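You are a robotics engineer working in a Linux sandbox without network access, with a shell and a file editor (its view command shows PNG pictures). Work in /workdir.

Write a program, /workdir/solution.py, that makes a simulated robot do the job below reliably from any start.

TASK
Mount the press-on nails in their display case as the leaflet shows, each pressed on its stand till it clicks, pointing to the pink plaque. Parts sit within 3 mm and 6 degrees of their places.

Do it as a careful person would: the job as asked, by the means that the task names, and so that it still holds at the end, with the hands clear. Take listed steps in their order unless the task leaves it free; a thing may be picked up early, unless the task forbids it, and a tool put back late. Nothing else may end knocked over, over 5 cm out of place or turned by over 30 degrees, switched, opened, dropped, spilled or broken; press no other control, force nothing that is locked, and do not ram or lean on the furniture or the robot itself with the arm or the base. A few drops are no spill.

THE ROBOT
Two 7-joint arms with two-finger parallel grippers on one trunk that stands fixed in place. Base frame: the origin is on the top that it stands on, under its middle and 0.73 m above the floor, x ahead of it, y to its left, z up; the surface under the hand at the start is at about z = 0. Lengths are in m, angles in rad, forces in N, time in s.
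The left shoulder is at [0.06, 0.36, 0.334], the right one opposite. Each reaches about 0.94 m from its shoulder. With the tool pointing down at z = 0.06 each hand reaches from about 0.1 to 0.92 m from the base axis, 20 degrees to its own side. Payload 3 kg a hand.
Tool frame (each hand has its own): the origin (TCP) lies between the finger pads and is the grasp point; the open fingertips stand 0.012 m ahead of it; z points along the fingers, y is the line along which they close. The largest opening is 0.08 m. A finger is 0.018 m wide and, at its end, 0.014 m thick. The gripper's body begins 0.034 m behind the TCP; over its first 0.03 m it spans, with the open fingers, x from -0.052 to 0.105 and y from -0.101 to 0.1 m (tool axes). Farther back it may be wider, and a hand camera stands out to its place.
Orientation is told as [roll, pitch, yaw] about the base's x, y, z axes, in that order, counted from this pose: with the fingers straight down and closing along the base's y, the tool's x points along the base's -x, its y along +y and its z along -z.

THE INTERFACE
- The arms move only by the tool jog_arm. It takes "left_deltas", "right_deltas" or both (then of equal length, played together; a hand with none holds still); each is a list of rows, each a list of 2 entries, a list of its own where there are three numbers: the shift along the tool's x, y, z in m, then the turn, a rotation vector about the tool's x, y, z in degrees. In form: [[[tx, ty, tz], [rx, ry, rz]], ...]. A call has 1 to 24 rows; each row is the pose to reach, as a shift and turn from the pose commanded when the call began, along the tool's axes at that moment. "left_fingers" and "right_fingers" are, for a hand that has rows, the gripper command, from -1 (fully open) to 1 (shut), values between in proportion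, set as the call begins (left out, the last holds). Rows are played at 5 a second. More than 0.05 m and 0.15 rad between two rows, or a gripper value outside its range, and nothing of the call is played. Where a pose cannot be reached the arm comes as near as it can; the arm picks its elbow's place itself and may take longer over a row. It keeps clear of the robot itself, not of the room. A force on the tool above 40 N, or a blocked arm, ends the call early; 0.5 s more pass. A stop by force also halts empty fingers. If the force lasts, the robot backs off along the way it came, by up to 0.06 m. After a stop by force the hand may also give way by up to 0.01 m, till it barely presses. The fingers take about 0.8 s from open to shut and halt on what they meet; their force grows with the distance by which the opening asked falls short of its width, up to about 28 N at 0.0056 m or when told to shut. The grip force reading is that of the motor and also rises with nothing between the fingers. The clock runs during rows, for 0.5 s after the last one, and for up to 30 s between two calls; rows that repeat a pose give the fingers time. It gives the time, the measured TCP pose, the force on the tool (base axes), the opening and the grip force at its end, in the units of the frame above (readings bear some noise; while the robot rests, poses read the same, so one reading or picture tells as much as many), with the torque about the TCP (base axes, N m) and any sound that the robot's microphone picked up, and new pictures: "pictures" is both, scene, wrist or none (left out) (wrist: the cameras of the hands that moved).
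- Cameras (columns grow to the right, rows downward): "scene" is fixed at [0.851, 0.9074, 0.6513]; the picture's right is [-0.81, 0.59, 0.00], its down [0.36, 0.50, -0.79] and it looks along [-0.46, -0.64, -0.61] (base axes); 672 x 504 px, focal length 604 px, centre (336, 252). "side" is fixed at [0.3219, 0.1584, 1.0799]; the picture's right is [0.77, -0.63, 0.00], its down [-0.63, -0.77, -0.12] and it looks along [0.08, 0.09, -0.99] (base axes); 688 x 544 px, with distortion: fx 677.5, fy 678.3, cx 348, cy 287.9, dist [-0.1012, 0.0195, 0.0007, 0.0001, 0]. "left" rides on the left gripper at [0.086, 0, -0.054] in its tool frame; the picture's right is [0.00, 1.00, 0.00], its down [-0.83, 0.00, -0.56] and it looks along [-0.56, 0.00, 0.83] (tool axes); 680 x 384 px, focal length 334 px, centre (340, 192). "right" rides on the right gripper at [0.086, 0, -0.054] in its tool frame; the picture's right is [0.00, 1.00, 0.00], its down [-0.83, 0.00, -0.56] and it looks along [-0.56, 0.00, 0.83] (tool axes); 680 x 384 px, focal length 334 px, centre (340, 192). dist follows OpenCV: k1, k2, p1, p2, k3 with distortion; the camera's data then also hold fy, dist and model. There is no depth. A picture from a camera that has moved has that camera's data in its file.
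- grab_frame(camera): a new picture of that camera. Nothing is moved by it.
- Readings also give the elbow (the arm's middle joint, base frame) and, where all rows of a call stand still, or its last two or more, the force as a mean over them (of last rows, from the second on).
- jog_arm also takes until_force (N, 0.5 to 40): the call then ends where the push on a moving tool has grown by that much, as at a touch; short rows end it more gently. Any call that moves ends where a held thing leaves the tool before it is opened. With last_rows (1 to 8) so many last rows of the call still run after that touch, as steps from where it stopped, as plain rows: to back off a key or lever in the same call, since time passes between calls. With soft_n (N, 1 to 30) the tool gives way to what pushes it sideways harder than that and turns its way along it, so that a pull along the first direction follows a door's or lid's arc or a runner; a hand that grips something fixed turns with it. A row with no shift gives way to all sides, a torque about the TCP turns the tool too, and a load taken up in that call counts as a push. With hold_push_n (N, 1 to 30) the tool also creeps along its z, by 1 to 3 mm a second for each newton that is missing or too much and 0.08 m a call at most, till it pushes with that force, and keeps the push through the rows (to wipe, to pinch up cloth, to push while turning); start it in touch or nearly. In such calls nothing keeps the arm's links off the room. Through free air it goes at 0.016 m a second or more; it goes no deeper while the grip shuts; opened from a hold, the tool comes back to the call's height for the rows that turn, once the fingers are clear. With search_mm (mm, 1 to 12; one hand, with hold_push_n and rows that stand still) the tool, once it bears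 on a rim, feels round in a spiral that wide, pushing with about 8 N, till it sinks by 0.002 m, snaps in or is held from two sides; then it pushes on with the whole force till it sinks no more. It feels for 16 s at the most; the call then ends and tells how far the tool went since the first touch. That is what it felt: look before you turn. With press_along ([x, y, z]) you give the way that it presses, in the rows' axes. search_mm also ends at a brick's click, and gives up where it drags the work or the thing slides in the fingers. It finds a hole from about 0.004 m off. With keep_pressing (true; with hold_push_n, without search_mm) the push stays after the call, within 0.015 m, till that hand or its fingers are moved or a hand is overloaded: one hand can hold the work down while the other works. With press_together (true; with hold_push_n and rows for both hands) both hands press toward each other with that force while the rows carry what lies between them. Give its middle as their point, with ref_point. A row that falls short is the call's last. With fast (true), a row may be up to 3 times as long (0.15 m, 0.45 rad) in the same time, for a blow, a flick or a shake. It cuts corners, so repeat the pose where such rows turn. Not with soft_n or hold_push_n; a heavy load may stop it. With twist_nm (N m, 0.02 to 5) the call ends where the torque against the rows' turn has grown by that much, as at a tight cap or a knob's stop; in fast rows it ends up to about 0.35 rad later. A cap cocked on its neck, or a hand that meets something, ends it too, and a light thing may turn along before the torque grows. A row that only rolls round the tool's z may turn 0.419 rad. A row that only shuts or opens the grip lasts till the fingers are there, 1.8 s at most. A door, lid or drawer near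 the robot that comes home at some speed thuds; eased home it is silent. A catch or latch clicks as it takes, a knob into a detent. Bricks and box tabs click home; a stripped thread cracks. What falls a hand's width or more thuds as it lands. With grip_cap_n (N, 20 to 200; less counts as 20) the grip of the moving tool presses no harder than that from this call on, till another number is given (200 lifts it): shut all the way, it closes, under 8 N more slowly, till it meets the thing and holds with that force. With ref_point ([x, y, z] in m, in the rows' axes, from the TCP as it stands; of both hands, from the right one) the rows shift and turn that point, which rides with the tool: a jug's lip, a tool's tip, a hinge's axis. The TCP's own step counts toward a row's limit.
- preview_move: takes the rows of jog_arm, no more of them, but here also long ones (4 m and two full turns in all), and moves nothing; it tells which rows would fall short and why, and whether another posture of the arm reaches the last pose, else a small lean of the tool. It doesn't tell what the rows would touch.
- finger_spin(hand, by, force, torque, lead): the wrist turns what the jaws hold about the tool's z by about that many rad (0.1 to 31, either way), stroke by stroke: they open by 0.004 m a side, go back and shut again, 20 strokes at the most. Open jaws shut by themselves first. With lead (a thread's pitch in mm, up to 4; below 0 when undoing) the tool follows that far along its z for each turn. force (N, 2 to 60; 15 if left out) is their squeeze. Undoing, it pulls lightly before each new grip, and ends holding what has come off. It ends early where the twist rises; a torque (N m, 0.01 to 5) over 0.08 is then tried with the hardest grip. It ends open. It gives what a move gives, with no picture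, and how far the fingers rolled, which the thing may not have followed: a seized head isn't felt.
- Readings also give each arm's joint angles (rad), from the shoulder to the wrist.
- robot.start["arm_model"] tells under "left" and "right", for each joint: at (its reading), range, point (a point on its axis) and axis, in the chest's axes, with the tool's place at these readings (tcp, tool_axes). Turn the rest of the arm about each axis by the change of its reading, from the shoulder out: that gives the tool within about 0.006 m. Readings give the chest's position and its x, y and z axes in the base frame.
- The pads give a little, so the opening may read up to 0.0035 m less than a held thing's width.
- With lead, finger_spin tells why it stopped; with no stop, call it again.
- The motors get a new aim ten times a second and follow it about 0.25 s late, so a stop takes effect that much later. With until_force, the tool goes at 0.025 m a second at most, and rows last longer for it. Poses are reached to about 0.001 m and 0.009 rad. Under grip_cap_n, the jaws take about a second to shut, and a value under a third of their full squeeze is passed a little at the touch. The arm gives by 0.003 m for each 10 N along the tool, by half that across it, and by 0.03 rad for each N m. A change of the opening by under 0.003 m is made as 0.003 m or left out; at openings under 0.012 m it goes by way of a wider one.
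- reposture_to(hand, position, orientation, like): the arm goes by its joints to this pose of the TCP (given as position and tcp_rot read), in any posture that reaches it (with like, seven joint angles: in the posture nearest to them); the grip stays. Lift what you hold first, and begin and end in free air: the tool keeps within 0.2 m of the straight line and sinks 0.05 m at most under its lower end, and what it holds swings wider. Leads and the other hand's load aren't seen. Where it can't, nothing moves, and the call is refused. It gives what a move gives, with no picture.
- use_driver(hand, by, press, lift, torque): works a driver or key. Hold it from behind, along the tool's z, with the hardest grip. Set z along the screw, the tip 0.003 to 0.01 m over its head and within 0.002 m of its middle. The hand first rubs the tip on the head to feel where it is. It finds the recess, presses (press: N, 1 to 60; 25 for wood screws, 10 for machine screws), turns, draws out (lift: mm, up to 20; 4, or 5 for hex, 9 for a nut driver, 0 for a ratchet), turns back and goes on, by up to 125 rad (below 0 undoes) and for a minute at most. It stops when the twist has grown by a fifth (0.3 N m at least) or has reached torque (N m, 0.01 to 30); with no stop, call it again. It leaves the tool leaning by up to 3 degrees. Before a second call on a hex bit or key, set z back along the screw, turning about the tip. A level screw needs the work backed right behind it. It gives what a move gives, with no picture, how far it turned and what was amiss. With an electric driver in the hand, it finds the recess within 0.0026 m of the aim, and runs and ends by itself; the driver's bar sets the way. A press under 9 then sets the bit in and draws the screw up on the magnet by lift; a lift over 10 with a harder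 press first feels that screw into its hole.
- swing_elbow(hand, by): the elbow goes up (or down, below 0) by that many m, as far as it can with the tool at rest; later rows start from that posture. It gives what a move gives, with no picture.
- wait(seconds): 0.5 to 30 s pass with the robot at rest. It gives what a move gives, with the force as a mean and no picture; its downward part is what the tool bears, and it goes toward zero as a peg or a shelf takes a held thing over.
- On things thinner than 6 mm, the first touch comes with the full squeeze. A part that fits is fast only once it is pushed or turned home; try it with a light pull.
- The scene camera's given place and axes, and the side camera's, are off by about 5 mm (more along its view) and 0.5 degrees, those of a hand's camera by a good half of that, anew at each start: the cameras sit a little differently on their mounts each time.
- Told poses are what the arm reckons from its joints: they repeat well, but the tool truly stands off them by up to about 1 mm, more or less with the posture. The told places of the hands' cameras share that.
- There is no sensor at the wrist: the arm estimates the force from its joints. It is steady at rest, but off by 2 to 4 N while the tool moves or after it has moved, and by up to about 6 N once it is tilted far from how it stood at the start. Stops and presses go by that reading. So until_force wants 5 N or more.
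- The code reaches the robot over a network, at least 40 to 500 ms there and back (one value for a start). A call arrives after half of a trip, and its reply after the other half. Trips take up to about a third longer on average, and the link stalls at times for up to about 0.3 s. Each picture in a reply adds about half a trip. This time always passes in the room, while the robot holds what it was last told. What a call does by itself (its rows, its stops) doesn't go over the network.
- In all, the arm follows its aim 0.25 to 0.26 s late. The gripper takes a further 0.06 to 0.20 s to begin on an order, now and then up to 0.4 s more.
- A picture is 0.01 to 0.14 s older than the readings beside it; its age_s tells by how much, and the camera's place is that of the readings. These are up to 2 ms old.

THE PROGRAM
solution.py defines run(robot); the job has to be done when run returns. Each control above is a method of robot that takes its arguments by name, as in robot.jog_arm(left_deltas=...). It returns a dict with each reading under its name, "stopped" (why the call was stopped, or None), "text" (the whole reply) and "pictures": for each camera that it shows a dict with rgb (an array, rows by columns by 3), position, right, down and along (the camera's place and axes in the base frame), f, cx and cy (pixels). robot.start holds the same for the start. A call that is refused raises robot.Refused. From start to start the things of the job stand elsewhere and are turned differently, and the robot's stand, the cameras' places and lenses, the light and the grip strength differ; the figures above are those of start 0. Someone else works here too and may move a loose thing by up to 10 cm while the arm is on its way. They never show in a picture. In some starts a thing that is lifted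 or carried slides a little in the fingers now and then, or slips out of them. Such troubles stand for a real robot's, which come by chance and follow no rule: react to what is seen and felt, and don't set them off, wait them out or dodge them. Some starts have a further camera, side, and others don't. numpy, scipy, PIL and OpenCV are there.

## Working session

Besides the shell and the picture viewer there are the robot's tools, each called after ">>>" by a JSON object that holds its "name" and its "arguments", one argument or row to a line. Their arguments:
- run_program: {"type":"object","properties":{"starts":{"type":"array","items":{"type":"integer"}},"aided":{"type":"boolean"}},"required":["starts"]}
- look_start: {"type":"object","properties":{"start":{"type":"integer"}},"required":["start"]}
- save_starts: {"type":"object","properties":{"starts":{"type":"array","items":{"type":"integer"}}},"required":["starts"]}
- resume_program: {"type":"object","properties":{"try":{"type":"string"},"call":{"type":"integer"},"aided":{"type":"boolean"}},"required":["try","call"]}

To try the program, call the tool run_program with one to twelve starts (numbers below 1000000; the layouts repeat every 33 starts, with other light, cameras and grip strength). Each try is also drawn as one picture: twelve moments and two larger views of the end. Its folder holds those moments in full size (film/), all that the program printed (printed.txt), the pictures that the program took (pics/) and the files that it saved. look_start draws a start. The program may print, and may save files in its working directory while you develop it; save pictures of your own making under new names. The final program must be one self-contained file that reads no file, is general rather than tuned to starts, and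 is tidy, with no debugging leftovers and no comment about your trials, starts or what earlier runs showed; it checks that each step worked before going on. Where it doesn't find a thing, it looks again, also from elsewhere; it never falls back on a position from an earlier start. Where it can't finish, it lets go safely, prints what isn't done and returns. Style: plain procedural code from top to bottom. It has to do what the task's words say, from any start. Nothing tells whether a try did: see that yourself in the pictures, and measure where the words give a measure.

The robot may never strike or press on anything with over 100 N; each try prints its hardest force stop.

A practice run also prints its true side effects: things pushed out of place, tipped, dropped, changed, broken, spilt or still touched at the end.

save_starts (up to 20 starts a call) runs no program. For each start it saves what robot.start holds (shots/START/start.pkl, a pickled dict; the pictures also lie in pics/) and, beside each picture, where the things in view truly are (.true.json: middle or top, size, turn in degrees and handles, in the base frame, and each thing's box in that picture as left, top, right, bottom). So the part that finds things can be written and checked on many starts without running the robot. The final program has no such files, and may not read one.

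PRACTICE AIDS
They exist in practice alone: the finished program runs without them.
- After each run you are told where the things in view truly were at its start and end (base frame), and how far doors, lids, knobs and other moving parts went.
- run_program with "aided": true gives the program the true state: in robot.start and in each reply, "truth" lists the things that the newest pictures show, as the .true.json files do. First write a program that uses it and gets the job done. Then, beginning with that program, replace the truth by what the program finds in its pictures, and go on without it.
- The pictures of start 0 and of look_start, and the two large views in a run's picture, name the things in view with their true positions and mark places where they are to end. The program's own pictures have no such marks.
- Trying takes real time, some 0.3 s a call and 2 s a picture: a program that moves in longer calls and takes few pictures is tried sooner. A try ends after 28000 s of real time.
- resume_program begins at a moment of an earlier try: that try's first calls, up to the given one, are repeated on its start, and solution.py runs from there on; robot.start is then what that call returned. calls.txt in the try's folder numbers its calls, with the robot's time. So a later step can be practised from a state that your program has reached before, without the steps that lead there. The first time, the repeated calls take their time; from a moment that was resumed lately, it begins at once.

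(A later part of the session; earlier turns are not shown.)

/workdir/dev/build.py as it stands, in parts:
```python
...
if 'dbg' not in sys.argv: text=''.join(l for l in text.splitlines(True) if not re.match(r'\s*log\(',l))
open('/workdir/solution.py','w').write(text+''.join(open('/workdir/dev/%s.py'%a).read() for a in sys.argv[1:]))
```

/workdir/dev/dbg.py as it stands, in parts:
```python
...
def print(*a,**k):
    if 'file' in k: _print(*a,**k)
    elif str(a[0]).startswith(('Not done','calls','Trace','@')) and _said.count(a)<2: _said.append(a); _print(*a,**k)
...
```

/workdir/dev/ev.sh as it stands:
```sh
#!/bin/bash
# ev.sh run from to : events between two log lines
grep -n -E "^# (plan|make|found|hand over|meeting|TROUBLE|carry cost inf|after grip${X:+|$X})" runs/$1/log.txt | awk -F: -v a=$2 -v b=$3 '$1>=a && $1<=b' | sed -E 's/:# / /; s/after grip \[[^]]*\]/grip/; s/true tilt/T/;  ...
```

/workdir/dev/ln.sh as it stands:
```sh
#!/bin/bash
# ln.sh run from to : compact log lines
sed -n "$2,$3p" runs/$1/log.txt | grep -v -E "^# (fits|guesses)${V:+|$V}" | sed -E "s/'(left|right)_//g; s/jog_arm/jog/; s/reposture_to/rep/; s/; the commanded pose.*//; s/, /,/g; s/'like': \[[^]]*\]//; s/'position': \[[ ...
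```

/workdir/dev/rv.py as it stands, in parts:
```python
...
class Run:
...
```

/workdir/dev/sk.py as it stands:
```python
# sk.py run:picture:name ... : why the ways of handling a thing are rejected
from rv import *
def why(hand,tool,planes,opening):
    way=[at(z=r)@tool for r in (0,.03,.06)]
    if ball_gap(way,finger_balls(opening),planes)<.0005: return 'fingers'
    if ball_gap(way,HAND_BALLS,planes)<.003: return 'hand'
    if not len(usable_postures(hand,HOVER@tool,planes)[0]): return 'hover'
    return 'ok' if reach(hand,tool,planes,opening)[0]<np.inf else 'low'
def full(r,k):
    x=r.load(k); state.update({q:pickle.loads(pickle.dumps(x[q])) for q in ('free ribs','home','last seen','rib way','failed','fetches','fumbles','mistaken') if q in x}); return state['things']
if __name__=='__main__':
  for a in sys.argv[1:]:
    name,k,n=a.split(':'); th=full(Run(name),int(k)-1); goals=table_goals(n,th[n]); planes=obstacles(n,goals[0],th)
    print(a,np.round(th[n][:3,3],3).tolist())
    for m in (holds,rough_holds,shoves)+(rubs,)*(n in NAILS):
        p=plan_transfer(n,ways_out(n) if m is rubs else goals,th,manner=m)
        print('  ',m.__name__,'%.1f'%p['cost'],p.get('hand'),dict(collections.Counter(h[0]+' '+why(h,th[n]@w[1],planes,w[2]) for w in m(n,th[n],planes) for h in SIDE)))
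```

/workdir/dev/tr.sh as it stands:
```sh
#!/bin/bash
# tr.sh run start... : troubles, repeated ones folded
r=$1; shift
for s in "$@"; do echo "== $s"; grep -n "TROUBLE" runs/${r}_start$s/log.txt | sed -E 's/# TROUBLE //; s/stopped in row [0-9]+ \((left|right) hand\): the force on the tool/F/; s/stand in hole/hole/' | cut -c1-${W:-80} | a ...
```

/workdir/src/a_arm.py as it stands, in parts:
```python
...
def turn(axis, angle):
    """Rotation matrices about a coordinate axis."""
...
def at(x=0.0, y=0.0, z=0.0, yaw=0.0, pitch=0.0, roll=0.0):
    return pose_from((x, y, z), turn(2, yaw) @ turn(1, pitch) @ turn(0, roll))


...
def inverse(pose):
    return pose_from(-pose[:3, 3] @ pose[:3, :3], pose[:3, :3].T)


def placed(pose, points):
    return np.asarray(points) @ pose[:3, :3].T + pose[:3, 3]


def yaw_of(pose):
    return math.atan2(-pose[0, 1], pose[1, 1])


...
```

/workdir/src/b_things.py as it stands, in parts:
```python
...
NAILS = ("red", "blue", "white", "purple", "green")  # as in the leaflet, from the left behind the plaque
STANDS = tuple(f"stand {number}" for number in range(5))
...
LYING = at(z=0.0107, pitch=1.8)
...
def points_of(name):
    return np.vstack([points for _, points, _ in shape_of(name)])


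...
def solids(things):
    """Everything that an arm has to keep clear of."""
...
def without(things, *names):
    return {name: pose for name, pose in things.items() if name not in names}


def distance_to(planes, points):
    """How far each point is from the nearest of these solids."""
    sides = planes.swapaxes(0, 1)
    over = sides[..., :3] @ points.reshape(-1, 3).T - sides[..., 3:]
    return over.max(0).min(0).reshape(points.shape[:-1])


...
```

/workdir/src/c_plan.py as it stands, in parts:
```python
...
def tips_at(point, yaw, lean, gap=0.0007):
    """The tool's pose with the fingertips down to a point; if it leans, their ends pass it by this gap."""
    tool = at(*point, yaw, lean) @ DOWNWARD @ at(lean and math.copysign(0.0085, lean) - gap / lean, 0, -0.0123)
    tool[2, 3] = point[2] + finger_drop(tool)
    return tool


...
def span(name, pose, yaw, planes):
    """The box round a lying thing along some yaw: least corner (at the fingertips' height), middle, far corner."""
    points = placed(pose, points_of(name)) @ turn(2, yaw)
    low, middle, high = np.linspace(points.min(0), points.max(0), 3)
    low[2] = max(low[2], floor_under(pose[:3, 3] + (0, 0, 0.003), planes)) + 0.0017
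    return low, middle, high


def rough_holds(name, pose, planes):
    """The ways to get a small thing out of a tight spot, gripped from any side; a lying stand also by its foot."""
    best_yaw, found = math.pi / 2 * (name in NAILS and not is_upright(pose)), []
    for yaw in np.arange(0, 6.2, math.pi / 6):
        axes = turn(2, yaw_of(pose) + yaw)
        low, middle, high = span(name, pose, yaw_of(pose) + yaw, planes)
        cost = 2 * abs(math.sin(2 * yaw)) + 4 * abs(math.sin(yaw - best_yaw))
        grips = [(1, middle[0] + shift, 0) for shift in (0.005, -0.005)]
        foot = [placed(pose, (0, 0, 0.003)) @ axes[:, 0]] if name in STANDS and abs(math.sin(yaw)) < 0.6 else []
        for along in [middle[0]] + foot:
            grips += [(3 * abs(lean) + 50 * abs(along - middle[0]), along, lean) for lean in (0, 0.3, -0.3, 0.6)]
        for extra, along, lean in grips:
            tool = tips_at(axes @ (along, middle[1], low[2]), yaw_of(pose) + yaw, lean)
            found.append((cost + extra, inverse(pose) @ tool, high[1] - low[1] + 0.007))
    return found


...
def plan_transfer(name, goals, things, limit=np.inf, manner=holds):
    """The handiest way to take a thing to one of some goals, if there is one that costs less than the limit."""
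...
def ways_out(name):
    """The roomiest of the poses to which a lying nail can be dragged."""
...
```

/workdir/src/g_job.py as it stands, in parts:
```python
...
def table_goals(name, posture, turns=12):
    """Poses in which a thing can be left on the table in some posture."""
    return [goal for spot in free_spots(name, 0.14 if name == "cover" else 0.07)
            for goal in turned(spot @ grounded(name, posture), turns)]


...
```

```bash
cd /workdir && X="lowered|in hand" W=130 dev/ev.sh 054_start521 330 1200 200 | grep -v "lowered (-\|lowered ([1-9]\|lowered (0, -\?1" | head -70
```

```text
334 make way stand 2 6.3 -> 6.3 None
335 plan stand 2 left cost 6.3 lean -0.70
351 grip 0.0108 asked 0 holds
359 in hand stand 2 0.34 0.09 moved [-0.0 0.1 -0.4 -0.1 -0.0 -0.0] | err 0.7 3.2 0.4 yaw 0 tilt 0 T 0
365 in hand stand 2 0.29 0.09 moved [-0.0 0.1 -0.4 -0.1 -0.0 -0.0] | err 0.6 2.7 0.2 yaw 0 tilt 0 T 0
370 lowered (0, 0) [5.2 0.4 5.4 0.2 0.3 -0.2]
401 TROUBLE stand in hole 5 the stand 2 doesn't go in
406 in hand stand 2 0.34 0.08 moved [-0.0 0.1 -0.4 -0.1 -0.0 -0.0] | err 0.5 2.8 1.1 yaw 0 tilt 0 T 0
412 in hand stand 2 0.29 0.08 moved [-0.0 0.1 -0.4 -0.1 -0.0 -0.0] | err 0.7 2.3 1.0 yaw 0 tilt 0 T 0
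417 lowered (0, 0) [4.6 -0.7 5.8 -0.1 0.2 -0.1]
448 TROUBLE stand in hole 5 the stand 2 doesn't go in
467 found stand 2 | err -0.3 0.4 1.1 yaw 0 tilt 0 T 0
478 plan stand 2 left cost 1.1 lean -0.00
494 grip 0.0111 asked 0 holds
501 in hand stand 2 0.62 0.62 moved [0.2 0.0 0.4 -0.0 -0.0 -0.0] | err 0.3 0.6 1.0 yaw 0 tilt 0 T 0
507 in hand stand 2 0.56 0.56 moved [0.0 0.1 0.4 -0.1 0.0 0.0] | err 0.0 -0.4 1.4 yaw 0 tilt 0 T 0
512 lowered (0, 0) [-0.3 0.1 0.3 -0.2 0.2 -0.0]
521 make way red 6.6 -> 6.1 red
522 plan red right cost 0.5 lean -0.00
539 grip 0.0155 asked 0.0107 holds
545 TROUBLE red nail the red slipped out of the fingers
554 found red | err 0.4 0.3 0.1 yaw 179 tilt 180 T 180
561 found red | err 1.0 0.2 0.3 yaw 180 tilt 180 T 180
573 plan red right cost 0.2 lean -0.00
586 grip 0.0155 asked 0.0107 holds
589 meeting cost 2.6
592 TROUBLE red nail the red slipped out of the fingers
601 found red | err -0.1 -0.7 0.0 yaw -178 tilt 180 T 180
608 found red | err -0.8 0.2 0.0 yaw 174 tilt 180 T 180
620 make way red inf -> 30.0 None
621 plan rubs red right cost 2.7 lean -0.30
639 found red | err -0.7 0.8 0.0 yaw 178 tilt 180 T 180
651 make way red inf -> 30.0 None
652 make way red inf -> 10.0 cover
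653 plan cover right cost 0.0 lean -0.00
666 grip 0.054 asked 0 holds
684 found cover | err -1.5 0.3 0.0 yaw 180 tilt 0 T 0
696 make way red inf -> 30.0 None
697 make way red 12.7 -> 8.5 cover
698 plan cover right cost 0.0 lean -0.00
711 grip 0.054 asked 0 holds
730 found cover | err 0.1 1.3 0.1 yaw -180 tilt 0 T 0
742 make way red inf -> 30.0 None
743 plan rubs red right cost 1.9 lean -0.45
762 found red | err -0.1 1.0 0.1 yaw -180 tilt 180 T 180
774 make way red inf -> 30.0 None
775 plan red right cost 1.1 lean 0.30
788 grip 0.0153 asked 0.0107 rough_holds
807 found red | err -1.5 1.4 -0.1 yaw 179 tilt 180 T 180
819 plan red right cost 0.0 lean -0.00
832 grip 0.0155 asked 0.0107 holds
835 meeting cost 2.7
842 in hand red 0.70 0.08 moved [-0.0 -0.2 -0.5 -0.8 -0.0 -0.0] | err 0.8 0.9 0.9 yaw 89 tilt 89 T 90
846 hand over [-0.0 -0.6 0.0 0.1 -0.1 -0.2] 0.0276
869 found red | err -0.3 1.6 0.2 yaw -1 tilt 0 T 1
881 plan red left cost 2.6 lean 0.15
897 grip 0.0276 asked 0.0256 holds
903 TROUBLE red nail the red slipped out of the fingers
913 found red | err -0.4 1.8 -0.1 yaw -179 tilt 180 T 180
925 plan red right cost 0.1 lean -0.00
938 grip 0.0155 asked 0.0107 holds
941 meeting cost 2.7
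948 in hand red 0.68 0.08 moved [0.0 -0.2 -0.9 -0.9 -0.0 0.3] | err 0.8 0.1 1.2 yaw 89 tilt 90 T 90
952 hand over [-0.0 -0.8 0.3 -0.0 0.0 -0.2] 0.0276
975 found red | err 0.4 1.4 0.2 yaw -1 tilt 0 T 1
987 plan red left cost 2.6 lean 0.15
1003 grip 0.0276 asked 0.0256 holds
1020 lowered (0, 0) [-0.5 0.0 1.5 0.1 0.1 -0.2]
1065 make way blue 8.4 -> 5.0 blue
1066 plan blue right cost 0.3 lean -0.00
```

```bash
cd /workdir && cp -r src old/src_ctx14 && cat dev/ed.py dev/exp_drop2.py dev/build.py && python3 - <<'EOF'
import sys; sys.path.insert(0,'/workdir/dev')
import re
p='/workdir/src/c_plan.py'; s=open(p).read()
old='''        for along in [middle[0]] + foot:
            grips += [(3 * abs(lean) + 50 * abs(along - middle[0]), along, lean) for lean in (0, 0.3, -0.3, 0.6)]
'''
new='''        for along, lean in itertools.product([middle[0]] + foot, (0, 0.3, -0.3, 0.45, -0.45, 0.6)):
            grips.append((3 * abs(lean) + 50 * abs(along - middle[0]), along, lean))
'''
assert old in s; open(p,'w').write(s.replace(old,new))
EOF
python3 dev/build.py dbg; cd dev; python3 sk.py "054_start530:58:stand 4" "054_start530:61:stand 4"
```

```text
def sub(p,old,new):
    s=open(p).read(); assert s.count(old)==1,(p,old,s.count(old)); open(p,'w').write(s.replace(old,new))
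def cut(p,a,b,new):
    s=open(p).read(); i=s.index(a); j=s.index(b,i); open(p,'w').write(s[:i]+new+s[j:])
A,B,C,D,E,F,G=['/workdir/src/%s.py'%n for n in 'a_arm b_things c_plan d_move e_see f_find g_job'.split()]

# ---- development only: the program itself lets parts fall, to practise picking them up again
P_NAIL,P_STAND=.7,.25
_carry=carry; _dropped=set(); _skip=set(); _rng=[]
def carry(goals):
    held=state['held']; n,hand=held['name'],held['hand']
    if not _rng: _rng.append(np.random.default_rng(int(1e6*sum(state['robot'].start['pictures']['scene']['position']))%99991))
    rng=_rng[0]
    if n not in _dropped and n!='cover':
        _dropped.add(n)
        if rng.random()<(P_NAIL if n in NAILS else P_STAND):
            u=rng.random(); aim=state['aim'][hand]; log('DROP',n,'%.2f'%u)
            if u<.55 and n in NAILS:
                d=(state['things']['rack']-aim)[:2,3]*rng.uniform(0,.5)+rng.normal(0,.008,2); jog(hand,at(*d,-rng.uniform(.03,.07))@aim)
            else: _carry(goals); jog(hand,at(*rng.normal(0,.006,2),-rng.uniform(.03,.065))@state['aim'][hand])
            state['held']=None; set_fingers(hand,width_of(hand)+.01); forget(n)
            raise Trouble(f'the {n} slipped out (test)')
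    return _carry(goals)
_steps=steps_left; _missing=missing; _back=back_off; _count=collections.Counter()
def steps_left(): return [s for s in _steps() if s[1][0] not in _skip]
def missing(): return [n for n in _missing() if n not in _skip]
def back_off():
    if steps_left():
        n=steps_left()[0][1][0]; _count[n]+=1+3*(n not in state['things'] and _count[n]>2)*0
        if n in NAILS and not state['held'] and (_count[n]>30 or state['setbacks']>8): _skip.add(n); print('@skipped',n); log('TROUBLE skipped',n)
    _back()
# no arguments: the final program (log lines removed); "dbg ...": with logging
import sys,glob,re
text=''.join(open(p).read() for p in sorted(glob.glob('/workdir/src/*.py')))
if 'dbg' not in sys.argv: text=''.join(l for l in text.splitlines(True) if not re.match(r'\s*log\(',l))
open('/workdir/solution.py','w').write(text+''.join(open('/workdir/dev/%s.py'%a).read() for a in sys.argv[1:]))
054_start530:58:stand 4 [0.048, -0.221, 0.011]
   holds inf None {'l hover': 12, 'r hover': 12}
   rough_holds 12.4 left {'l hover': 126, 'r hover': 130, 'l ok': 2, 'l low': 2, 'l hand': 2, 'r hand': 2}
   shoves inf None {'l hover': 1550, 'r hover': 1598, 'l ok': 42, 'l hand': 70, 'r hand': 70, 'l low': 66, 'r low': 54, 'r ok': 6}
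054_start530:61:stand 4 [0.05, -0.222, 0.011]
   holds inf None {'l hover': 12, 'r hover': 12}
   rough_holds 13.2 left {'l hover': 127, 'r hover': 130, 'l ok': 2, 'l low': 1, 'l hand': 2, 'r hand': 2}
   shoves inf None {'l hover': 1550, 'r hover': 1596, 'l ok': 39, 'l hand': 73, 'r hand': 73, 'l low': 66, 'r low': 53, 'r ok': 6}
```

```bash
cd /workdir/dev && cat > /tmp/t3.py <<'EOF'
import sys; sys.path.insert(0,'/workdir/dev')
from sk import *
import time
n=sys.argv[1]
r=Run('054_start530'); th=full(r,57); rng=np.random.default_rng(1)
def wide(name,pose,planes):
    found=[]
    for yaw in np.arange(0, 6.2, math.pi / 6):
        axes = turn(2, yaw_of(pose) + yaw); low, middle, high = span(name, pose, yaw_of(pose) + yaw, planes)
        foot = [placed(pose, (0, 0, 0.003)) @ axes[:, 0]] if name in STANDS and abs(math.sin(yaw)) < 0.6 else []
        for along,lean in itertools.product([middle[0]]+foot,(-.6,.75,.9,1.05)):
            found.append((3*abs(lean),inverse(pose)@tips_at(axes @ (along, middle[1], low[2]), yaw_of(pose) + yaw, lean),high[1]-low[1]+.007))
    return found
out=[]
for i in range(22):
    d=rng.uniform(.105,.15); a=rng.uniform(-.3,1.9); p=(.06+d*math.cos(a),-.36+d*math.sin(a),0)
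    th[n]=at(*p,rng.uniform(0,6.3))@(LYING@at(z=-.023) if n in STANDS else at(z=.003)@at(pitch=math.pi*(i%2)))
    if n in STANDS: th[n][2,3]=LYING[2,3]
    if np.linalg.norm(placed(th[n],points_of(n))[:,:2]-(.06,-.36),axis=1).min()<.085 or distance_to(solids(without(th,n)),placed(th[n],points_of(n))).min()<0: continue
    goals=table_goals(n,th[n]); t=time.time()
    cs=[plan_transfer(n,ways_out(n) if m is rubs else goals,th,manner=m) for m in (rough_holds,shoves,wide)+(rubs,)*(n in NAILS)]
    out.append((round(d,3),round(a,1),[round(float(c['cost'])) if c['cost']<99 else '-' for c in cs],'%.2f'%math.asin((cs[2]['pose']@cs[2]['hold'])[2,0]) if cs[2]['cost']<99 else '',round(time.time()-t)))
for o in sorted(out,key=lambda o:o[0]): print(*o)
EOF
(python3 /tmp/t3.py "stand 4" > /tmp/o1 2>&1 &  python3 /tmp/t3.py red > /tmp/o2 2>&1; wait); paste /tmp/o1 /tmp/o2 | head -30
```

```text
0.106 1.4 ['-', '-', '-']  3	0.106 1.4 ['-', '-', '-', '-']  1
0.107 0.9 ['-', '-', '-']  3	0.107 0.9 ['-', '-', '-', '-']  2
0.108 1.1 ['-', '-', '-']  3	0.108 1.1 ['-', '-', '-', '-']  2
0.112 1.5 [17, '-', 8] -0.60 4	0.114 0.3 ['-', '-', '-', '-']  3
0.114 0.3 ['-', '-', '-']  3	0.114 -0.1 ['-', '-', '-', '-']  3
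0.114 -0.1 ['-', '-', '-']  3	0.117 0.1 ['-', '-', '-', '-']  3
0.117 0.1 ['-', '-', '-']  3	0.117 -0.3 ['-', '-', '-', '-']  3
0.117 -0.3 ['-', '-', '-']  3	0.118 0.8 ['-', '-', '-', '-']  2
0.118 0.8 ['-', '-', '-']  2	0.125 -0.0 ['-', '-', '-', '-']  3
0.12 1.4 ['-', '-', '-']  4	0.128 -0.0 ['-', '-', '-', '-']  3
0.125 -0.0 ['-', '-', '-']  3	0.128 0.8 ['-', '-', '-', '-']  2
0.128 1.8 ['-', '-', '-']  4	0.132 0.3 ['-', '-', '-', '-']  3
0.128 -0.0 [12, '-', 14] 0.75 3	0.14 1.0 ['-', '-', '-', '-']  1
0.128 0.8 ['-', '-', '-']  2	0.14 0.1 [10, '-', 12, 11] 0.75 3
0.132 0.3 ['-', '-', '-']  3	0.142 0.6 ['-', '-', '-', '-']  2
0.137 1.5 [10, '-', 11] -0.60 4	0.148 0.4 ['-', '-', '-', 15]  2
0.14 1.0 ['-', '-', '-']  1	0.148 1.3 [10, '-', 9, 5] 0.75 2
0.14 0.1 [14, '-', '-']  3	
0.142 0.6 ['-', '-', '-']  2	
0.144 1.6 [9, '-', 6] 0.75 4	
0.148 0.4 [7, '-', 16] 0.75 3	
0.148 1.3 [8, '-', '-']  2	
```

>>> {"name": "run_program", "arguments": {
  "starts": [530,532,533,534,535,536,537,538,539,540,541,542],
  "aided": true
}}

```text
start 530: the program ran to its end; ended at 1201 s after 645 calls; force stops 1, the hardest at 42 N; side effects: none; picture: runs/055_start530/film.png
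truly, at the start (base frame, m): nail display base middle [0.22, -0.239, 0.011], turned 171.0 degrees; nail stand middle [0.025, -0.202, 0.023], turned -105.0 degrees; nail stand middle [0.246, -0.047, 0.023], turned -117.0 degrees; nail stand middle [0.323, -0.148, 0.023], turned 166.0 degrees; nail stand middle [0.097, -0.132, 0.023], turned -11.0 degrees; nail stand middle [0.218, 0.028, 0.023], turned -59.0 degrees; clear cover middle [0.387, -0.061, 0.034], turned -64.0 degrees; red nail tip middle [0.393, -0.338, 0.03], turned -45.0 degrees; blue nail tip middle [0.373, -0.446, 0.03], turned -45.0 degrees; white nail tip middle [0.319, -0.387, 0.03], turned 135.0 degrees; purple nail tip middle [0.426, -0.367, 0.03], turned 135.0 degrees; green nail tip middle [0.345, -0.418, 0.031], turned -45.0 degrees; leaflet middle [0.566, 0.097, 0.133], turned -50.0 degrees; nail drying block middle [0.381, -0.381, 0.016], turned -45.0 degrees
truly, at the end (base frame, m): nail display base middle [0.251, -0.211, 0.011], turned 159.0 degrees; nail stand middle [0.18, -0.184, 0.037], turned -66.0 degrees; nail stand middle [0.287, -0.225, 0.037], turned 58.0 degrees; nail stand middle [0.322, -0.239, 0.037], turned 40.0 degrees; nail stand middle [0.251, -0.211, 0.037], turned -106.0 degrees; nail stand middle [0.216, -0.198, 0.037], turned -178.0 degrees; clear cover middle [0.251, -0.212, 0.048], turned -21.0 degrees; red nail tip middle [0.323, -0.237, 0.058], turned 156.0 degrees; blue nail tip middle [0.287, -0.223, 0.058], turned 157.0 degrees; white nail tip middle [0.252, -0.209, 0.058], turned 160.0 degrees; purple nail tip middle [0.216, -0.196, 0.058], turned 161.0 degrees; green nail tip middle [0.181, -0.183, 0.058], turned 159.0 degrees; nail drying block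 middle [0.41, -0.352, 0.016], turned -68.0 degrees; leaflet middle [0.566, 0.097, 0.133], turned -50.0 degrees
calls 645 pics 143 real 1244 cpu 109

start 532: the program ran to its end; ended at 1661 s after 785 calls; force stops 0; side effects: none; picture: runs/055_start532/film.png
truly, at the start (base frame, m): nail display base middle [0.256, 0.371, 0.011], turned -159.0 degrees; nail stand middle [0.59, 0.503, 0.023], turned 64.0 degrees; nail stand middle [0.448, 0.463, 0.023], turned 168.0 degrees; nail stand middle [0.397, 0.274, 0.023], turned -176.0 degrees; nail stand middle [0.374, 0.538, 0.023], turned 99.0 degrees; nail stand middle [0.466, 0.353, 0.023], turned -157.0 degrees; clear cover middle [0.538, 0.247, 0.034], turned 25.0 degrees; red nail tip middle [0.141, 0.185, 0.03], turned -103.0 degrees; blue nail tip middle [0.04, 0.145, 0.03], turned -103.0 degrees; white nail tip middle [0.061, 0.222, 0.03], turned 77.0 degrees; purple nail tip middle [0.135, 0.141, 0.03], turned 77.0 degrees; green nail tip middle [0.049, 0.184, 0.031], turned -103.0 degrees; leaflet middle [0.696, 0.098, 0.133], turned -139.0 degrees
truly, at the end (base frame, m): nail display base middle [0.284, 0.345, 0.011], turned -137.0 degrees; nail stand middle [0.229, 0.293, 0.037], turned 62.0 degrees; nail stand middle [0.34, 0.398, 0.037], turned -149.0 degrees; nail stand middle [0.312, 0.371, 0.037], turned -87.0 degrees; nail stand middle [0.256, 0.32, 0.037], turned -70.0 degrees; nail stand middle [0.284, 0.345, 0.037], turned -56.0 degrees; clear cover middle [0.284, 0.345, 0.048], turned 43.0 degrees; red nail tip middle [0.338, 0.399, 0.058], turned -135.0 degrees; blue nail tip middle [0.31, 0.372, 0.058], turned -136.0 degrees; white nail tip middle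 [0.283, 0.347, 0.058], turned -135.0 degrees; purple nail tip middle [0.255, 0.321, 0.058], turned -136.0 degrees; green nail tip middle [0.228, 0.295, 0.058], turned -136.0 degrees; nail polish bottle middle [0.265, -0.4, 0.037], turned -149.0 degrees; nail drying block middle [0.13, 0.142, 0.016], turned -127.0 degrees; nail polish bottle middle [0.209, -0.506, 0.037], turned -128.0 degrees
calls 785 pics 166 real 1696 cpu 180

start 533: the program ran to its end; ended at 720 s after 397 calls; force stops 0; side effects: none; picture: runs/055_start533/film.png
truly, at the start (base frame, m): nail display base middle [0.29, 0.327, 0.011], turned 79.0 degrees; nail stand middle [0.479, 0.4, 0.023], turned -66.0 degrees; nail stand middle [0.556, 0.316, 0.023], turned -55.0 degrees; nail stand middle [0.51, 0.464, 0.023], turned -155.0 degrees; nail stand middle [0.63, 0.248, 0.023], turned 124.0 degrees; nail stand middle [0.626, 0.382, 0.023], turned -57.0 degrees; clear cover middle [0.47, 0.208, 0.034], turned 179.0 degrees; red nail tip middle [0.195, 0.055, 0.03], turned -155.0 degrees; blue nail tip middle [0.101, 0.11, 0.03], turned -155.0 degrees; white nail tip middle [0.175, 0.141, 0.03], turned 25.0 degrees; purple nail tip middle [0.157, 0.033, 0.03], turned 25.0 degrees; green nail tip middle [0.137, 0.127, 0.031], turned -155.0 degrees; leaflet middle [0.655, -0.022, 0.133], turned -125.0 degrees
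truly, at the end (base frame, m): nail display base middle [0.318, 0.297, 0.011], turned 55.0 degrees; nail stand middle [0.275, 0.235, 0.037], turned -26.0 degrees; nail stand middle [0.297, 0.266, 0.037], turned 60.0 degrees; nail stand middle [0.319, 0.297, 0.037], turned -160.0 degrees; nail stand middle [0.362, 0.36, 0.037], turned 164.0 degrees; nail stand middle [0.34, 0.328, 0.037], turned -17.0 degrees; clear cover middle [0.318, 0.297, 0.048], turned -125.0 degrees; red nail tip middle [0.276, 0.234, 0.058], turned 55.0 degrees; blue nail tip middle [0.298, 0.265, 0.058], turned 55.0 degrees; white nail tip middle [0.32, 0.296, 0.058], turned 54.0 degrees; purple nail tip middle [0.342, 0.327, 0.058], turned 54.0 degrees; green nail tip middle [0.363, 0.359, 0.058], turned 55.0 degrees; nail drying block middle [0.2, 0.08, 0.016], turned -142.0 degrees
calls 397 pics 84 real 857 cpu 92

start 534: the program ran to its end; ended at 698 s after 389 calls; force stops 0; side effects: none; picture: runs/055_start534/film.png
truly, at the start (base frame, m): nail display base middle [0.305, 0.26, 0.011], turned 169.0 degrees; nail stand middle [0.61, 0.282, 0.023], turned 106.0 degrees; nail stand middle [0.541, 0.522, 0.023], turned 57.0 degrees; nail stand middle [0.511, 0.25, 0.023], turned -122.0 degrees; nail stand middle [0.55, 0.413, 0.023], turned 163.0 degrees; nail stand middle [0.468, 0.329, 0.023], turned -163.0 degrees; clear cover middle [0.442, 0.072, 0.034], turned 72.0 degrees; red nail tip middle [0.197, 0.075, 0.03], turned -152.0 degrees; blue nail tip middle [0.101, 0.126, 0.03], turned -152.0 degrees; white nail tip middle [0.173, 0.16, 0.03], turned 28.0 degrees; purple nail tip middle [0.16, 0.051, 0.03], turned 28.0 degrees; green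 nail tip middle [0.136, 0.144, 0.031], turned -152.0 degrees; leaflet middle [0.676, -0.018, 0.133], turned -130.0 degrees
truly, at the end (base frame, m): nail display base middle [0.33, 0.233, 0.011], turned -178.0 degrees; nail stand middle [0.33, 0.233, 0.037], turned 33.0 degrees; nail stand middle [0.254, 0.23, 0.037], turned -13.0 degrees; nail stand middle [0.406, 0.235, 0.037], turned 150.0 degrees; nail stand middle [0.293, 0.232, 0.037], turned -33.0 degrees; nail stand middle [0.369, 0.234, 0.037], turned -147.0 degrees; clear cover middle [0.331, 0.233, 0.048], turned -178.0 degrees; red nail tip middle [0.406, 0.237, 0.058], turned -178.0 degrees; blue nail tip middle [0.369, 0.236, 0.058], turned -179.0 degrees; white nail tip middle [0.33, 0.234, 0.058], turned -175.0 degrees; purple nail tip middle [0.293, 0.234, 0.058], turned -178.0 degrees; green nail tip middle [0.254, 0.232, 0.058], turned -177.0 degrees; nail drying block middle [0.2, 0.099, 0.016], turned -128.0 degrees; leaflet middle [0.676, -0.018, 0.133], turned -130.0 degrees
calls 389 pics 84 real 825 cpu 79

start 535: the program ran to its end; ended at 1175 s after 659 calls; force stops 0; side effects: none; picture: runs/055_start535/film.png
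truly, at the start (base frame, m): nail display base middle [0.325, 0.171, 0.011], turned -135.0 degrees; nail stand middle [0.449, 0.081, 0.023], turned 114.0 degrees; nail stand middle [0.273, 0.378, 0.023], turned 35.0 degrees; nail stand middle [0.311, 0.024, 0.023], turned 9.0 degrees; nail stand middle [0.248, 0.221, 0.023], turned 1.0 degrees; nail stand middle [0.238, 0.325, 0.023], turned -152.0 degrees; clear cover middle [0.486, 0.208, 0.034], turned -137.0 degrees; red nail tip middle [0.223, -0.046, 0.03], turned -124.0 degrees; blue nail tip middle [0.114, -0.047, 0.03], turned -124.0 degrees; white nail tip middle [0.162, 0.017, 0.03], turned 56.0 degrees; purple nail tip middle [0.201, -0.085, 0.03], turned 56.0 degrees; green nail tip middle [0.136, -0.014, 0.031], turned -124.0 degrees; leaflet middle [0.627, -0.02, 0.133], turned -134.0 degrees; nail polish bottle middle [0.909, 0.124, 0.037], turned -131.0 degrees
truly, at the end (base frame, m): nail display base middle [0.326, 0.171, 0.011], turned -135.0 degrees; nail stand middle [0.326, 0.171, 0.037], turned 39.0 degrees; nail stand middle [0.272, 0.117, 0.037], turned -39.0 degrees; nail stand middle [0.353, 0.198, 0.037], turned -172.0 degrees; nail stand middle [0.38, 0.225, 0.037], turned -43.0 degrees; nail stand middle [0.299, 0.144, 0.037], turned 83.0 degrees; clear cover middle [0.486, 0.208, 0.034], turned -137.0 degrees; red nail tip middle [0.125, 0.272, 0.003], turned 32.0 degrees; blue nail tip middle [0.114, -0.047, 0.03], turned -124.0 degrees; white nail tip middle [0.162, 0.017, 0.03], turned 56.0 degrees; purple nail tip middle [0.201, -0.085, 0.03], turned 56.0 degrees; green nail tip middle [0.136, -0.014, 0.031], turned -124.0 degrees; nail drying block middle [0.179, -0.043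, 0.016], turned -124.0 degrees; leaflet middle [0.627, -0.02, 0.133], turned -134.0 degrees; nail polish bottle middle [0.194, -0.541, 0.037], turned -149.0 degrees
Not done: red nail, blue nail, white nail, purple nail, green nail, cover
calls 659 pics 234 real 1288 cpu 276

start 536: the program ran to its end; ended at 775 s after 398 calls; force stops 0; side effects: none; picture: runs/055_start536/film.png
truly, at the start (base frame, m): nail display base middle [0.36, -0.245, 0.011], turned 134.0 degrees; nail stand middle [0.182, -0.271, 0.023], turned -33.0 degrees; nail stand middle [0.114, -0.247, 0.023], turned 135.0 degrees; nail stand middle [0.34, -0.408, 0.023], turned -157.0 degrees; nail stand middle [0.274, -0.302, 0.023], turned 112.0 degrees; nail stand middle [0.438, -0.08, 0.023], turned -60.0 degrees; clear cover middle [0.427, -0.158, 0.034], turned -44.0 degrees; red nail tip middle [0.565, -0.339, 0.03], turned -36.0 degrees; blue nail tip middle [0.563, -0.449, 0.03], turned -36.0 degrees; white nail tip middle [0.5, -0.399, 0.03], turned 144.0 degrees; purple nail tip middle [0.603, -0.362, 0.03], turned 144.0 degrees; green nail tip middle [0.531, -0.425, 0.031], turned -36.0 degrees; leaflet middle [0.588, 0.096, 0.133], turned -42.0 degrees; nail drying block middle [0.561, -0.383, 0.016], turned -36.0 degrees
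truly, at the end (base frame, m): nail display base middle [0.358, -0.245, 0.011], turned 135.0 degrees; nail stand middle [0.33, -0.218, 0.037], turned 84.0 degrees; nail stand middle [0.304, -0.192, 0.037], turned 146.0 degrees; nail stand middle [0.357, -0.245, 0.037], turned -68.0 degrees; nail stand middle [0.411, -0.299, 0.037], turned -84.0 degrees; nail stand middle [0.384, -0.272, 0.037], turned 76.0 degrees; clear cover middle [0.358, -0.245, 0.048], turned -45.0 degrees; red nail tip middle [0.412, -0.298, 0.058], turned 135.0 degrees; blue nail tip middle [0.385, -0.271, 0.058], turned 136.0 degrees; white nail tip middle [0.359, -0.244, 0.058], turned 133.0 degrees; purple nail tip middle [0.332, -0.217, 0.058], turned 132.0 degrees; green nail tip middle [0.305, -0.191, 0.058], turned 136.0 degrees; nail drying block middle [0.561, -0.383, 0.016], turned -36.0 degrees; leaflet middle [0.588, 0.096, 0.133], turned -42.0 degrees
calls 398 pics 84 real 910 cpu 152

start 537: the program ran to its end; ended at 830 s after 470 calls; force stops 1, the hardest at 40 N; side effects: none; picture: runs/055_start537/film.png
truly, at the start (base frame, m): nail display base middle [0.325, -0.249, 0.011], turned -44.0 degrees; nail stand middle [0.233, -0.089, 0.023], turned 157.0 degrees; nail stand middle [0.079, -0.046, 0.023], turned -63.0 degrees; nail stand middle [0.293, -0.423, 0.023], turned -162.0 degrees; nail stand middle [0.384, -0.191, 0.023], turned 81.0 degrees; nail stand middle [0.352, -0.106, 0.023], turned 143.0 degrees; clear cover middle [0.153, -0.266, 0.034], turned -56.0 degrees; red nail tip middle [0.504, -0.326, 0.03], turned -43.0 degrees; blue nail tip middle [0.487, -0.434, 0.03], turned -43.0 degrees; white nail tip middle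 [0.431, -0.377, 0.03], turned 137.0 degrees; purple nail tip middle [0.538, -0.353, 0.03], turned 137.0 degrees; green nail tip middle [0.458, -0.407, 0.031], turned -43.0 degrees; leaflet middle [0.65, -0.076, 0.133], turned -44.0 degrees; nail drying block middle [0.494, -0.369, 0.016], turned -43.0 degrees; nail polish bottle middle [1.036, -0.301, 0.037], turned -59.0 degrees
truly, at the end (base frame, m): nail display base middle [0.324, -0.248, 0.011], turned -44.0 degrees; nail stand middle [0.324, -0.248, 0.037], turned 141.0 degrees; nail stand middle [0.379, -0.301, 0.037], turned -2.0 degrees; nail stand middle [0.351, -0.275, 0.037], turned -161.0 degrees; nail stand middle [0.27, -0.195, 0.037], turned 55.0 degrees; nail stand middle [0.297, -0.222, 0.037], turned -124.0 degrees; clear cover middle [0.324, -0.248, 0.048], turned -44.0 degrees; red nail tip middle [0.268, -0.196, 0.058], turned -45.0 degrees; blue nail tip middle [0.296, -0.223, 0.058], turned -44.0 degrees; white nail tip middle [0.323, -0.249, 0.058], turned -43.0 degrees; purple nail tip middle [0.35, -0.276, 0.058], turned -45.0 degrees; green nail tip middle [0.378, -0.303, 0.058], turned -45.0 degrees; nail drying block middle [0.494, -0.329, 0.016], turned -31.0 degrees; leaflet middle [0.65, -0.076, 0.133], turned -44.0 degrees
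calls 470 pics 102 real 878 cpu 75

start 538: the program ran to its end; ended at 1151 s after 635 calls; force stops 0; side effects: none; picture: runs/055_start538/film.png
truly, at the start (base frame, m): nail display base middle [0.335, 0.227, 0.011], turned -142.0 degrees; nail stand middle [0.38, 0.43, 0.023], turned -101.0 degrees; nail stand middle [0.422, 0.347, 0.023], turned 30.0 degrees; nail stand middle [0.538, 0.453, 0.023], turned 38.0 degrees; nail stand middle [0.589, 0.326, 0.023], turned -153.0 degrees; nail stand middle [0.484, 0.084, 0.023], turned -94.0 degrees; clear cover middle [0.63, 0.277, 0.034], turned -132.0 degrees; red nail tip middle [0.301, -0.035, 0.03], turned -120.0 degrees; blue nail tip middle [0.192, -0.043, 0.03], turned -120.0 degrees; white nail tip middle [0.236, 0.024, 0.03], turned 60.0 degrees; purple nail tip middle [0.282, -0.075, 0.03], turned 60.0 degrees; green nail tip middle [0.212, -0.009, 0.031], turned -120.0 degrees; leaflet middle [0.591, -0.036, 0.133], turned -144.0 degrees; nail drying block middle [0.257, -0.035, 0.016], turned -120.0 degrees
truly, at the end (base frame, m): nail display base middle [0.336, 0.228, 0.011], turned -143.0 degrees; nail stand middle [0.336, 0.229, 0.037], turned -107.0 degrees; nail stand middle [0.397, 0.274, 0.037], turned 37.0 degrees; nail stand middle [0.276, 0.182, 0.037], turned -92.0 degrees; nail stand middle [0.306, 0.205, 0.037], turned 5.0 degrees; nail stand middle [0.366, 0.251, 0.037], turned 57.0 degrees; clear cover middle [0.336, 0.229, 0.048], turned 37.0 degrees; red nail tip middle [0.396, 0.275, 0.058], turned -138.0 degrees; blue nail tip middle [0.365, 0.253, 0.058], turned -142.0 degrees; white nail tip middle [0.335, 0.23, 0.058], turned -142.0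 degrees; purple nail tip middle [0.305, 0.206, 0.058], turned -141.0 degrees; green nail tip middle [0.275, 0.183, 0.058], turned -142.0 degrees; nail drying block middle [0.257, -0.035, 0.016], turned -120.0 degrees; nail polish bottle middle [0.265, -0.47, 0.037], turned -149.0 degrees; leaflet middle [0.591, -0.036, 0.133], turned -144.0 degrees; nail polish bottle middle [0.209, -0.576, 0.037], turned -128.0 degrees
calls 635 pics 143 real 1133 cpu 87

start 539: the program ran to its end; ended at 1035 s after 586 calls; force stops 0; side effects: none; picture: runs/055_start539/film.png
truly, at the start (base frame, m): nail display base middle [0.232, -0.148, 0.011], turned -77.0 degrees; nail stand middle [0.293, -0.415, 0.023], turned -27.0 degrees; nail stand middle [0.331, 0.018, 0.023], turned 30.0 degrees; nail stand middle [0.439, -0.096, 0.023], turned 106.0 degrees; nail stand middle [0.379, -0.309, 0.023], turned 164.0 degrees; nail stand middle [0.388, -0.24, 0.023], turned 121.0 degrees; clear cover middle [0.552, -0.237, 0.034], turned -43.0 degrees; red nail tip middle [0.46, -0.396, 0.03], turned -61.0 degrees; blue nail tip middle [0.412, -0.494, 0.03], turned -61.0 degrees; white nail tip middle [0.376, -0.423, 0.03], turned 119.0 degrees; purple nail tip middle [0.485, -0.432, 0.03], turned 119.0 degrees; green nail tip middle [0.393, -0.459, 0.031], turned -61.0 degrees; leaflet middle [0.652, -0.049, 0.133], turned -40.0 degrees; nail drying block middle [0.438, -0.434, 0.016], turned -61.0 degrees
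truly, at the end (base frame, m): nail display base middle [0.229, -0.209, 0.011], turned -65.0 degrees; nail stand middle [0.26, -0.279, 0.037], turned -123.0 degrees; nail stand middle [0.197, -0.14, 0.037], turned 115.0 degrees; nail stand middle [0.244, -0.243, 0.037], turned 85.0 degrees; nail stand middle [0.229, -0.209, 0.037], turned -112.0 degrees; nail stand middle [0.213, -0.174, 0.037], turned 22.0 degrees; clear cover middle [0.229, -0.209, 0.048], turned -65.0 degrees; red nail tip middle [0.195, -0.141, 0.058], turned -65.0 degrees; blue nail tip middle [0.211, -0.175, 0.058], turned -65.0 degrees; white nail tip middle [0.227, -0.21, 0.058], turned -67.0 degrees; purple nail tip middle [0.243, -0.244, 0.058], turned -64.0 degrees; green nail tip middle [0.259, -0.28, 0.058], turned -64.0 degrees; nail drying block middle [0.437, -0.392, 0.016], turned -84.0 degrees
calls 586 pics 126 real 1163 cpu 145

start 540: the program ran to its end; ended at 617 s after 362 calls; force stops 0; side effects: none; picture: runs/055_start540/film.png
truly, at the start (base frame, m): nail display base middle [0.398, 0.62, 0.011], turned 175.0 degrees; nail stand middle [0.219, 0.361, 0.023], turned 152.0 degrees; nail stand middle [0.226, 0.427, 0.023], turned 16.0 degrees; nail stand middle [0.508, 0.242, 0.023], turned 175.0 degrees; nail stand middle [0.344, 0.448, 0.023], turned -110.0 degrees; nail stand middle [0.454, 0.081, 0.023], turned 54.0 degrees; clear cover middle [0.348, 0.243, 0.034], turned -107.0 degrees; red nail tip middle [0.304, 0.031, 0.03], turned -136.0 degrees; blue nail tip middle [0.197, 0.052, 0.03], turned -136.0 degrees; white nail tip middle [0.257, 0.105, 0.03], turned 44.0 degrees; purple nail tip middle [0.275, -0.002, 0.03],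 turned 44.0 degrees; green nail tip middle [0.225, 0.08, 0.031], turned -136.0 degrees; leaflet middle [0.576, -0.017, 0.133], turned -127.0 degrees; nail drying block middle [0.262, 0.043, 0.016], turned -136.0 degrees
truly, at the end (base frame, m): nail display base middle [0.397, 0.62, 0.011], turned 175.0 degrees; nail stand middle [0.322, 0.627, 0.037], turned -123.0 degrees; nail stand middle [0.36, 0.623, 0.037], turned 132.0 degrees; nail stand middle [0.473, 0.613, 0.037], turned -70.0 degrees; nail stand middle [0.398, 0.62, 0.037], turned 9.0 degrees; nail stand middle [0.435, 0.616, 0.037], turned -56.0 degrees; clear cover middle [0.397, 0.62, 0.048], turned -5.0 degrees; red nail tip middle [0.473, 0.615, 0.058], turned 174.0 degrees; blue nail tip middle [0.435, 0.618, 0.058], turned 176.0 degrees; white nail tip middle [0.398, 0.621, 0.058], turned 176.0 degrees; purple nail tip middle [0.36, 0.625, 0.058], turned 174.0 degrees; green nail tip middle [0.322, 0.629, 0.058], turned 176.0 degrees; nail polish bottle middle [0.265, -0.4, 0.037], turned -149.0 degrees; nail polish bottle middle [0.209, -0.506, 0.037], turned -128.0 degrees
calls 362 pics 79 real 673 cpu 58

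start 541: the program ran to its end; ended at 837 s after 401 calls; force stops 0; side effects: none; picture: runs/055_start541/film.png
truly, at the start (base frame, m): nail display base middle [0.346, 0.247, 0.011], turned -136.0 degrees; nail stand middle [0.494, 0.365, 0.023], turned -130.0 degrees; nail stand middle [0.238, 0.283, 0.023], turned 176.0 degrees; nail stand middle [0.545, 0.406, 0.023], turned 39.0 degrees; nail stand middle [0.301, 0.329, 0.023], turned 111.0 degrees; nail stand middle [0.352, 0.362, 0.023], turned -56.0 degrees; clear cover middle [0.502, 0.195, 0.034], turned 64.0 degrees; red nail tip middle [0.144, 0.127, 0.03], turned -156.0 degrees; blue nail tip middle [0.052, 0.185, 0.03], turned -156.0 degrees; white nail tip middle [0.126, 0.214, 0.03], turned 24.0 degrees; purple nail tip middle [0.106, 0.107, 0.03], turned 24.0 degrees; green nail tip middle [0.088, 0.201, 0.031], turned -156.0 degrees; leaflet middle [0.607, 0.016, 0.133], turned -137.0 degrees
truly, at the end (base frame, m): nail display base middle [0.348, 0.249, 0.011], turned -136.0 degrees; nail stand middle [0.293, 0.197, 0.037], turned 78.0 degrees; nail stand middle [0.348, 0.25, 0.037], turned 115.0 degrees; nail stand middle [0.32, 0.223, 0.037], turned -83.0 degrees; nail stand middle [0.375, 0.276, 0.037], turned -70.0 degrees; nail stand middle [0.402, 0.302, 0.037], turned -60.0 degrees; clear cover middle [0.348, 0.25, 0.048], turned -136.0 degrees; red nail tip middle [0.401, 0.303, 0.058], turned -136.0 degrees; blue nail tip middle [0.374, 0.277, 0.058], turned -136.0 degrees; white nail tip middle [0.346, 0.251, 0.058], turned -137.0 degrees; purple nail tip middle [0.319, 0.225, 0.058], turned -139.0 degrees; green nail tip middle [0.292, 0.198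, 0.058], turned -135.0 degrees; nail drying block middle [0.139, 0.182, 0.016], turned -132.0 degrees; leaflet middle [0.607, 0.016, 0.133], turned -137.0 degrees
calls 401 pics 84 real 915 cpu 79

start 542: the program ran to its end; ended at 689 s after 387 calls; force stops 0; side effects: none; picture: runs/055_start542/film.png
truly, at the start (base frame, m): nail display base middle [0.343, 0.179, 0.011], turned 48.0 degrees; nail stand middle [0.513, 0.278, 0.023], turned -30.0 degrees; nail stand middle [0.381, 0.356, 0.023], turned 75.0 degrees; nail stand middle [0.443, 0.436, 0.023], turned 158.0 degrees; nail stand middle [0.312, 0.324, 0.023], turned -103.0 degrees; nail stand middle [0.501, 0.418, 0.023], turned -94.0 degrees; clear cover middle [0.53, 0.148, 0.034], turned 55.0 degrees; red nail tip middle [0.213, 0.029, 0.03], turned -139.0 degrees; blue nail tip middle [0.107, 0.057, 0.03], turned -139.0 degrees; white nail tip middle [0.17, 0.106, 0.03], turned 41.0 degrees; purple nail tip middle [0.182, -0.002, 0.03], turned 41.0 degrees; green nail tip middle [0.137, 0.083, 0.031], turned -139.0 degrees; leaflet middle [0.665, 0.055, 0.133], turned -135.0 degrees; nail drying block middle [0.171, 0.044, 0.016], turned -139.0 degrees
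truly, at the end (base frame, m): nail display base middle [0.342, 0.177, 0.011], turned 48.0 degrees; nail stand middle [0.342, 0.177, 0.037], turned -175.0 degrees; nail stand middle [0.317, 0.149, 0.037], turned 15.0 degrees; nail stand middle [0.367, 0.205, 0.037], turned 85.0 degrees; nail stand middle [0.291, 0.121, 0.037], turned -160.0 degrees; nail stand middle [0.394, 0.234, 0.037], turned -1.0 degrees; clear cover middle [0.342, 0.177, 0.048], turned 48.0 degrees; red nail tip middle [0.293, 0.12, 0.058], turned 48.0 degrees; blue nail tip middle [0.318, 0.148, 0.058], turned 47.0 degrees; white nail tip middle [0.344, 0.176, 0.058], turned 48.0 degrees; purple nail tip middle [0.369, 0.204, 0.058], turned 47.0 degrees; green nail tip middle [0.395, 0.232, 0.058], turned 50.0 degrees; nail drying block middle [0.211, 0.043, 0.016], turned -151.0 degrees; leaflet middle [0.665, 0.055, 0.133], turned -135.0 degrees
calls 387 pics 84 real 787 cpu 72
```

```bash
cd /workdir; W=60 M=900 dev/tr.sh 055 530 532 535 537 538 539; n=$(grep -n "TROUBLE red" runs/055_start535/log.txt | head -1 | cut -d: -f1); W=150 dev/ln.sh 055_start535 $((n-12)) $((n+12)); grep -n "placed red\|straighten" runs/055_start538/log.txt | cut -c1-140
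```

```text
== 530
243:hole 4 the stand 0 slipped out of the fingers | 564:blue nail the left hand fell short: F passed its limit a | 820:purple nail the purple doesn't go in | 837:purple nail the left hand fell short: F changed by as mu | 882:purple nail the stand 0 isn't in its place 
== 532
628:blue nail the blue isn't in its place | 775:white nail the place for the white is out of reach | 837:white nail the right hand fell short: out of reach x3 | 901:white nail the right arm was stopped on its way: stopped | 948:white nail the white isn't in its place  x4
== 535
219:hole 4 the stand 3 slipped out of the fingers x3 | 590:red nail the red isn't where it was | 633:red nail the fingers didn't get the red | 764:red nail the red slipped out of the fingers | 787:red nail can't find the red | 818:red nail the red is out of reach  x14
== 537
311:red nail the red nail sits askew in the fingers | 504:white nail the white nail sits askew in the fingers | 771:cover the white isn't in its place 
== 538
137:hole 2 the stand 4 slipped out of the fingers | 491:red nail the red slipped out of the fingers | 594:red nail the red isn't where it was | 666:red nail the red isn't in its place | 1053:green nail the green isn't in its place 
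== 539
91:hole 1 the base isn't where it was | 504:blue nail the blue doesn't go in x2 | 625:blue nail the blue isn't in its place | 907:green nail the green nail sits askew in the fingers 
# confirm base 0.68 moved [0.2 -0.1 0.0 -0.0 -0.0 -0.0] | err -1.1 -0.6 6.1 yaw 0 tilt 0 T 0
# placed stand 4 0.70 [0.0 -0.1 0.0 -0.0 0.0 -0.0] | err -0.6 -0.5 0.7 yaw 0 tilt 0 T 0
# plan red left cost 1.3 lean 0.15
318 rep r {} [0.3246,-0.3202,0.3313] [0.003,0.009,0.747] F [0.3,1.4,1.2] w 0.019
319 rep l {} [0.4862,0.4542,0.1196] [-0.038,-0.003,0.185] F [0.1,1.4,-1.0] w 0.0801
320 rep l {} [0.225,-0.0484,0.1206] [0.0,0.15,-0.539] F [-0.4,-0.3,0.0] w 0.0801
321 jog l {(2,[[0.0,0.0,0.0]),fingers': 0.358} [0.2248,-0.0487,0.121] [-0.002,0.152,-0.546] F [-0.1,-0.4,-1.0] w 0.0262
322 picture 84 left
# confirm red 0.00 moved [0.3 0.0 -0.0 -0.0 -0.0 -0.3] | err -6.7 -24.7 17.3 yaw 160 tilt 0 T 180
# TROUBLE red nail the red isn't where it was
323 jog l {(2,[[0.0,0.0,0.0]),fingers': -1.0} [0.2248,-0.0487,0.1209] [-0.002,0.152,-0.546] F [-0.1,-0.3,-1.0] w 0.0797
324 rep l {} [0.256,-0.0204,0.2069] [0.002,0.587,-0.52] F [-1.4,-0.5,-1.6] w 0.0797
325 picture 85 left
326 rep l {} [0.1714,-0.0654,0.2075] [-0.005,0.593,0.524] F [-1.3,0.8,-1.9] w 0.0797
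327 picture 86 left
# found rack | err 0.4 -0.2 -5.6 yaw -180 tilt 0 T 0
328 rep l {} [0.2986,0.0148,0.207] [0.002,0.588,0.522] F [-1.4,-0.4,-0.1] w 0.0797
329 picture 87 left
330 rep l {} [0.2147,-0.07,0.2069] [0.002,0.588,0.523] F [0.1,0.3,0.5] w 0.0797
331 picture 88 left
656:# placed red agreement 0.59 [-1.7 0.5 0.0 mm -0.0 0.0 -10.0 deg] | err -0.1 0.9 -1.8 yaw 11 tilt 0 true tilt 0
665:# placed red agreement 0.71 [0.8 -1.1 0.1 mm -0.0 -0.0 -11.9 deg] | err -0.4 0.3 -1.4 yaw 11 tilt 0 true tilt 0
678:# straighten red 1.2
708:# placed red agreement 0.65 [-0.0 0.6 0.0 mm 0.0 0.0 4.4 deg] | err -0.9 1.1 -1.9 yaw -4 tilt 0 true tilt 0
744:# placed red agreement 0.88 [0.0 0.2 -0.0 mm 0.0 0.0 4.2 deg] | err -1.5 0.7 -0.7 yaw -4 tilt 0 true tilt 0
753:# placed red agreement 0.88 [0.6 0.2 0.1 mm 0.0 0.0 2.8 deg] | err -0.2 0.4 -0.3 yaw -4 tilt 0 true tilt 0
1060:# placed red agreement 0.77 [0.0 0.3 0.1 mm -0.0 -0.0 3.9 deg] | err 0.1 0.3 -0.3 yaw -4 tilt 0 true tilt 0
1067:# placed red agreement 0.88 [0.2 0.5 -0.0 mm 0.0 -0.0 2.6 deg] | err -0.7 0.5 0.2 yaw -4 tilt 0 true tilt 0
1072:# straighten green 1.2
1102:# placed red agreement 0.80 [-0.1 0.4 0.1 mm 0.0 -0.0 4.5 deg] | err -0.7 0.9 -0.4 yaw -4 tilt 0 true tilt 0
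1109:# placed red agreement 0.88 [0.2 0.5 -0.0 mm 0.0 -0.0 2.4 deg] | err -0.7 0.2 0.4 yaw -4 tilt 0 true tilt 0
```

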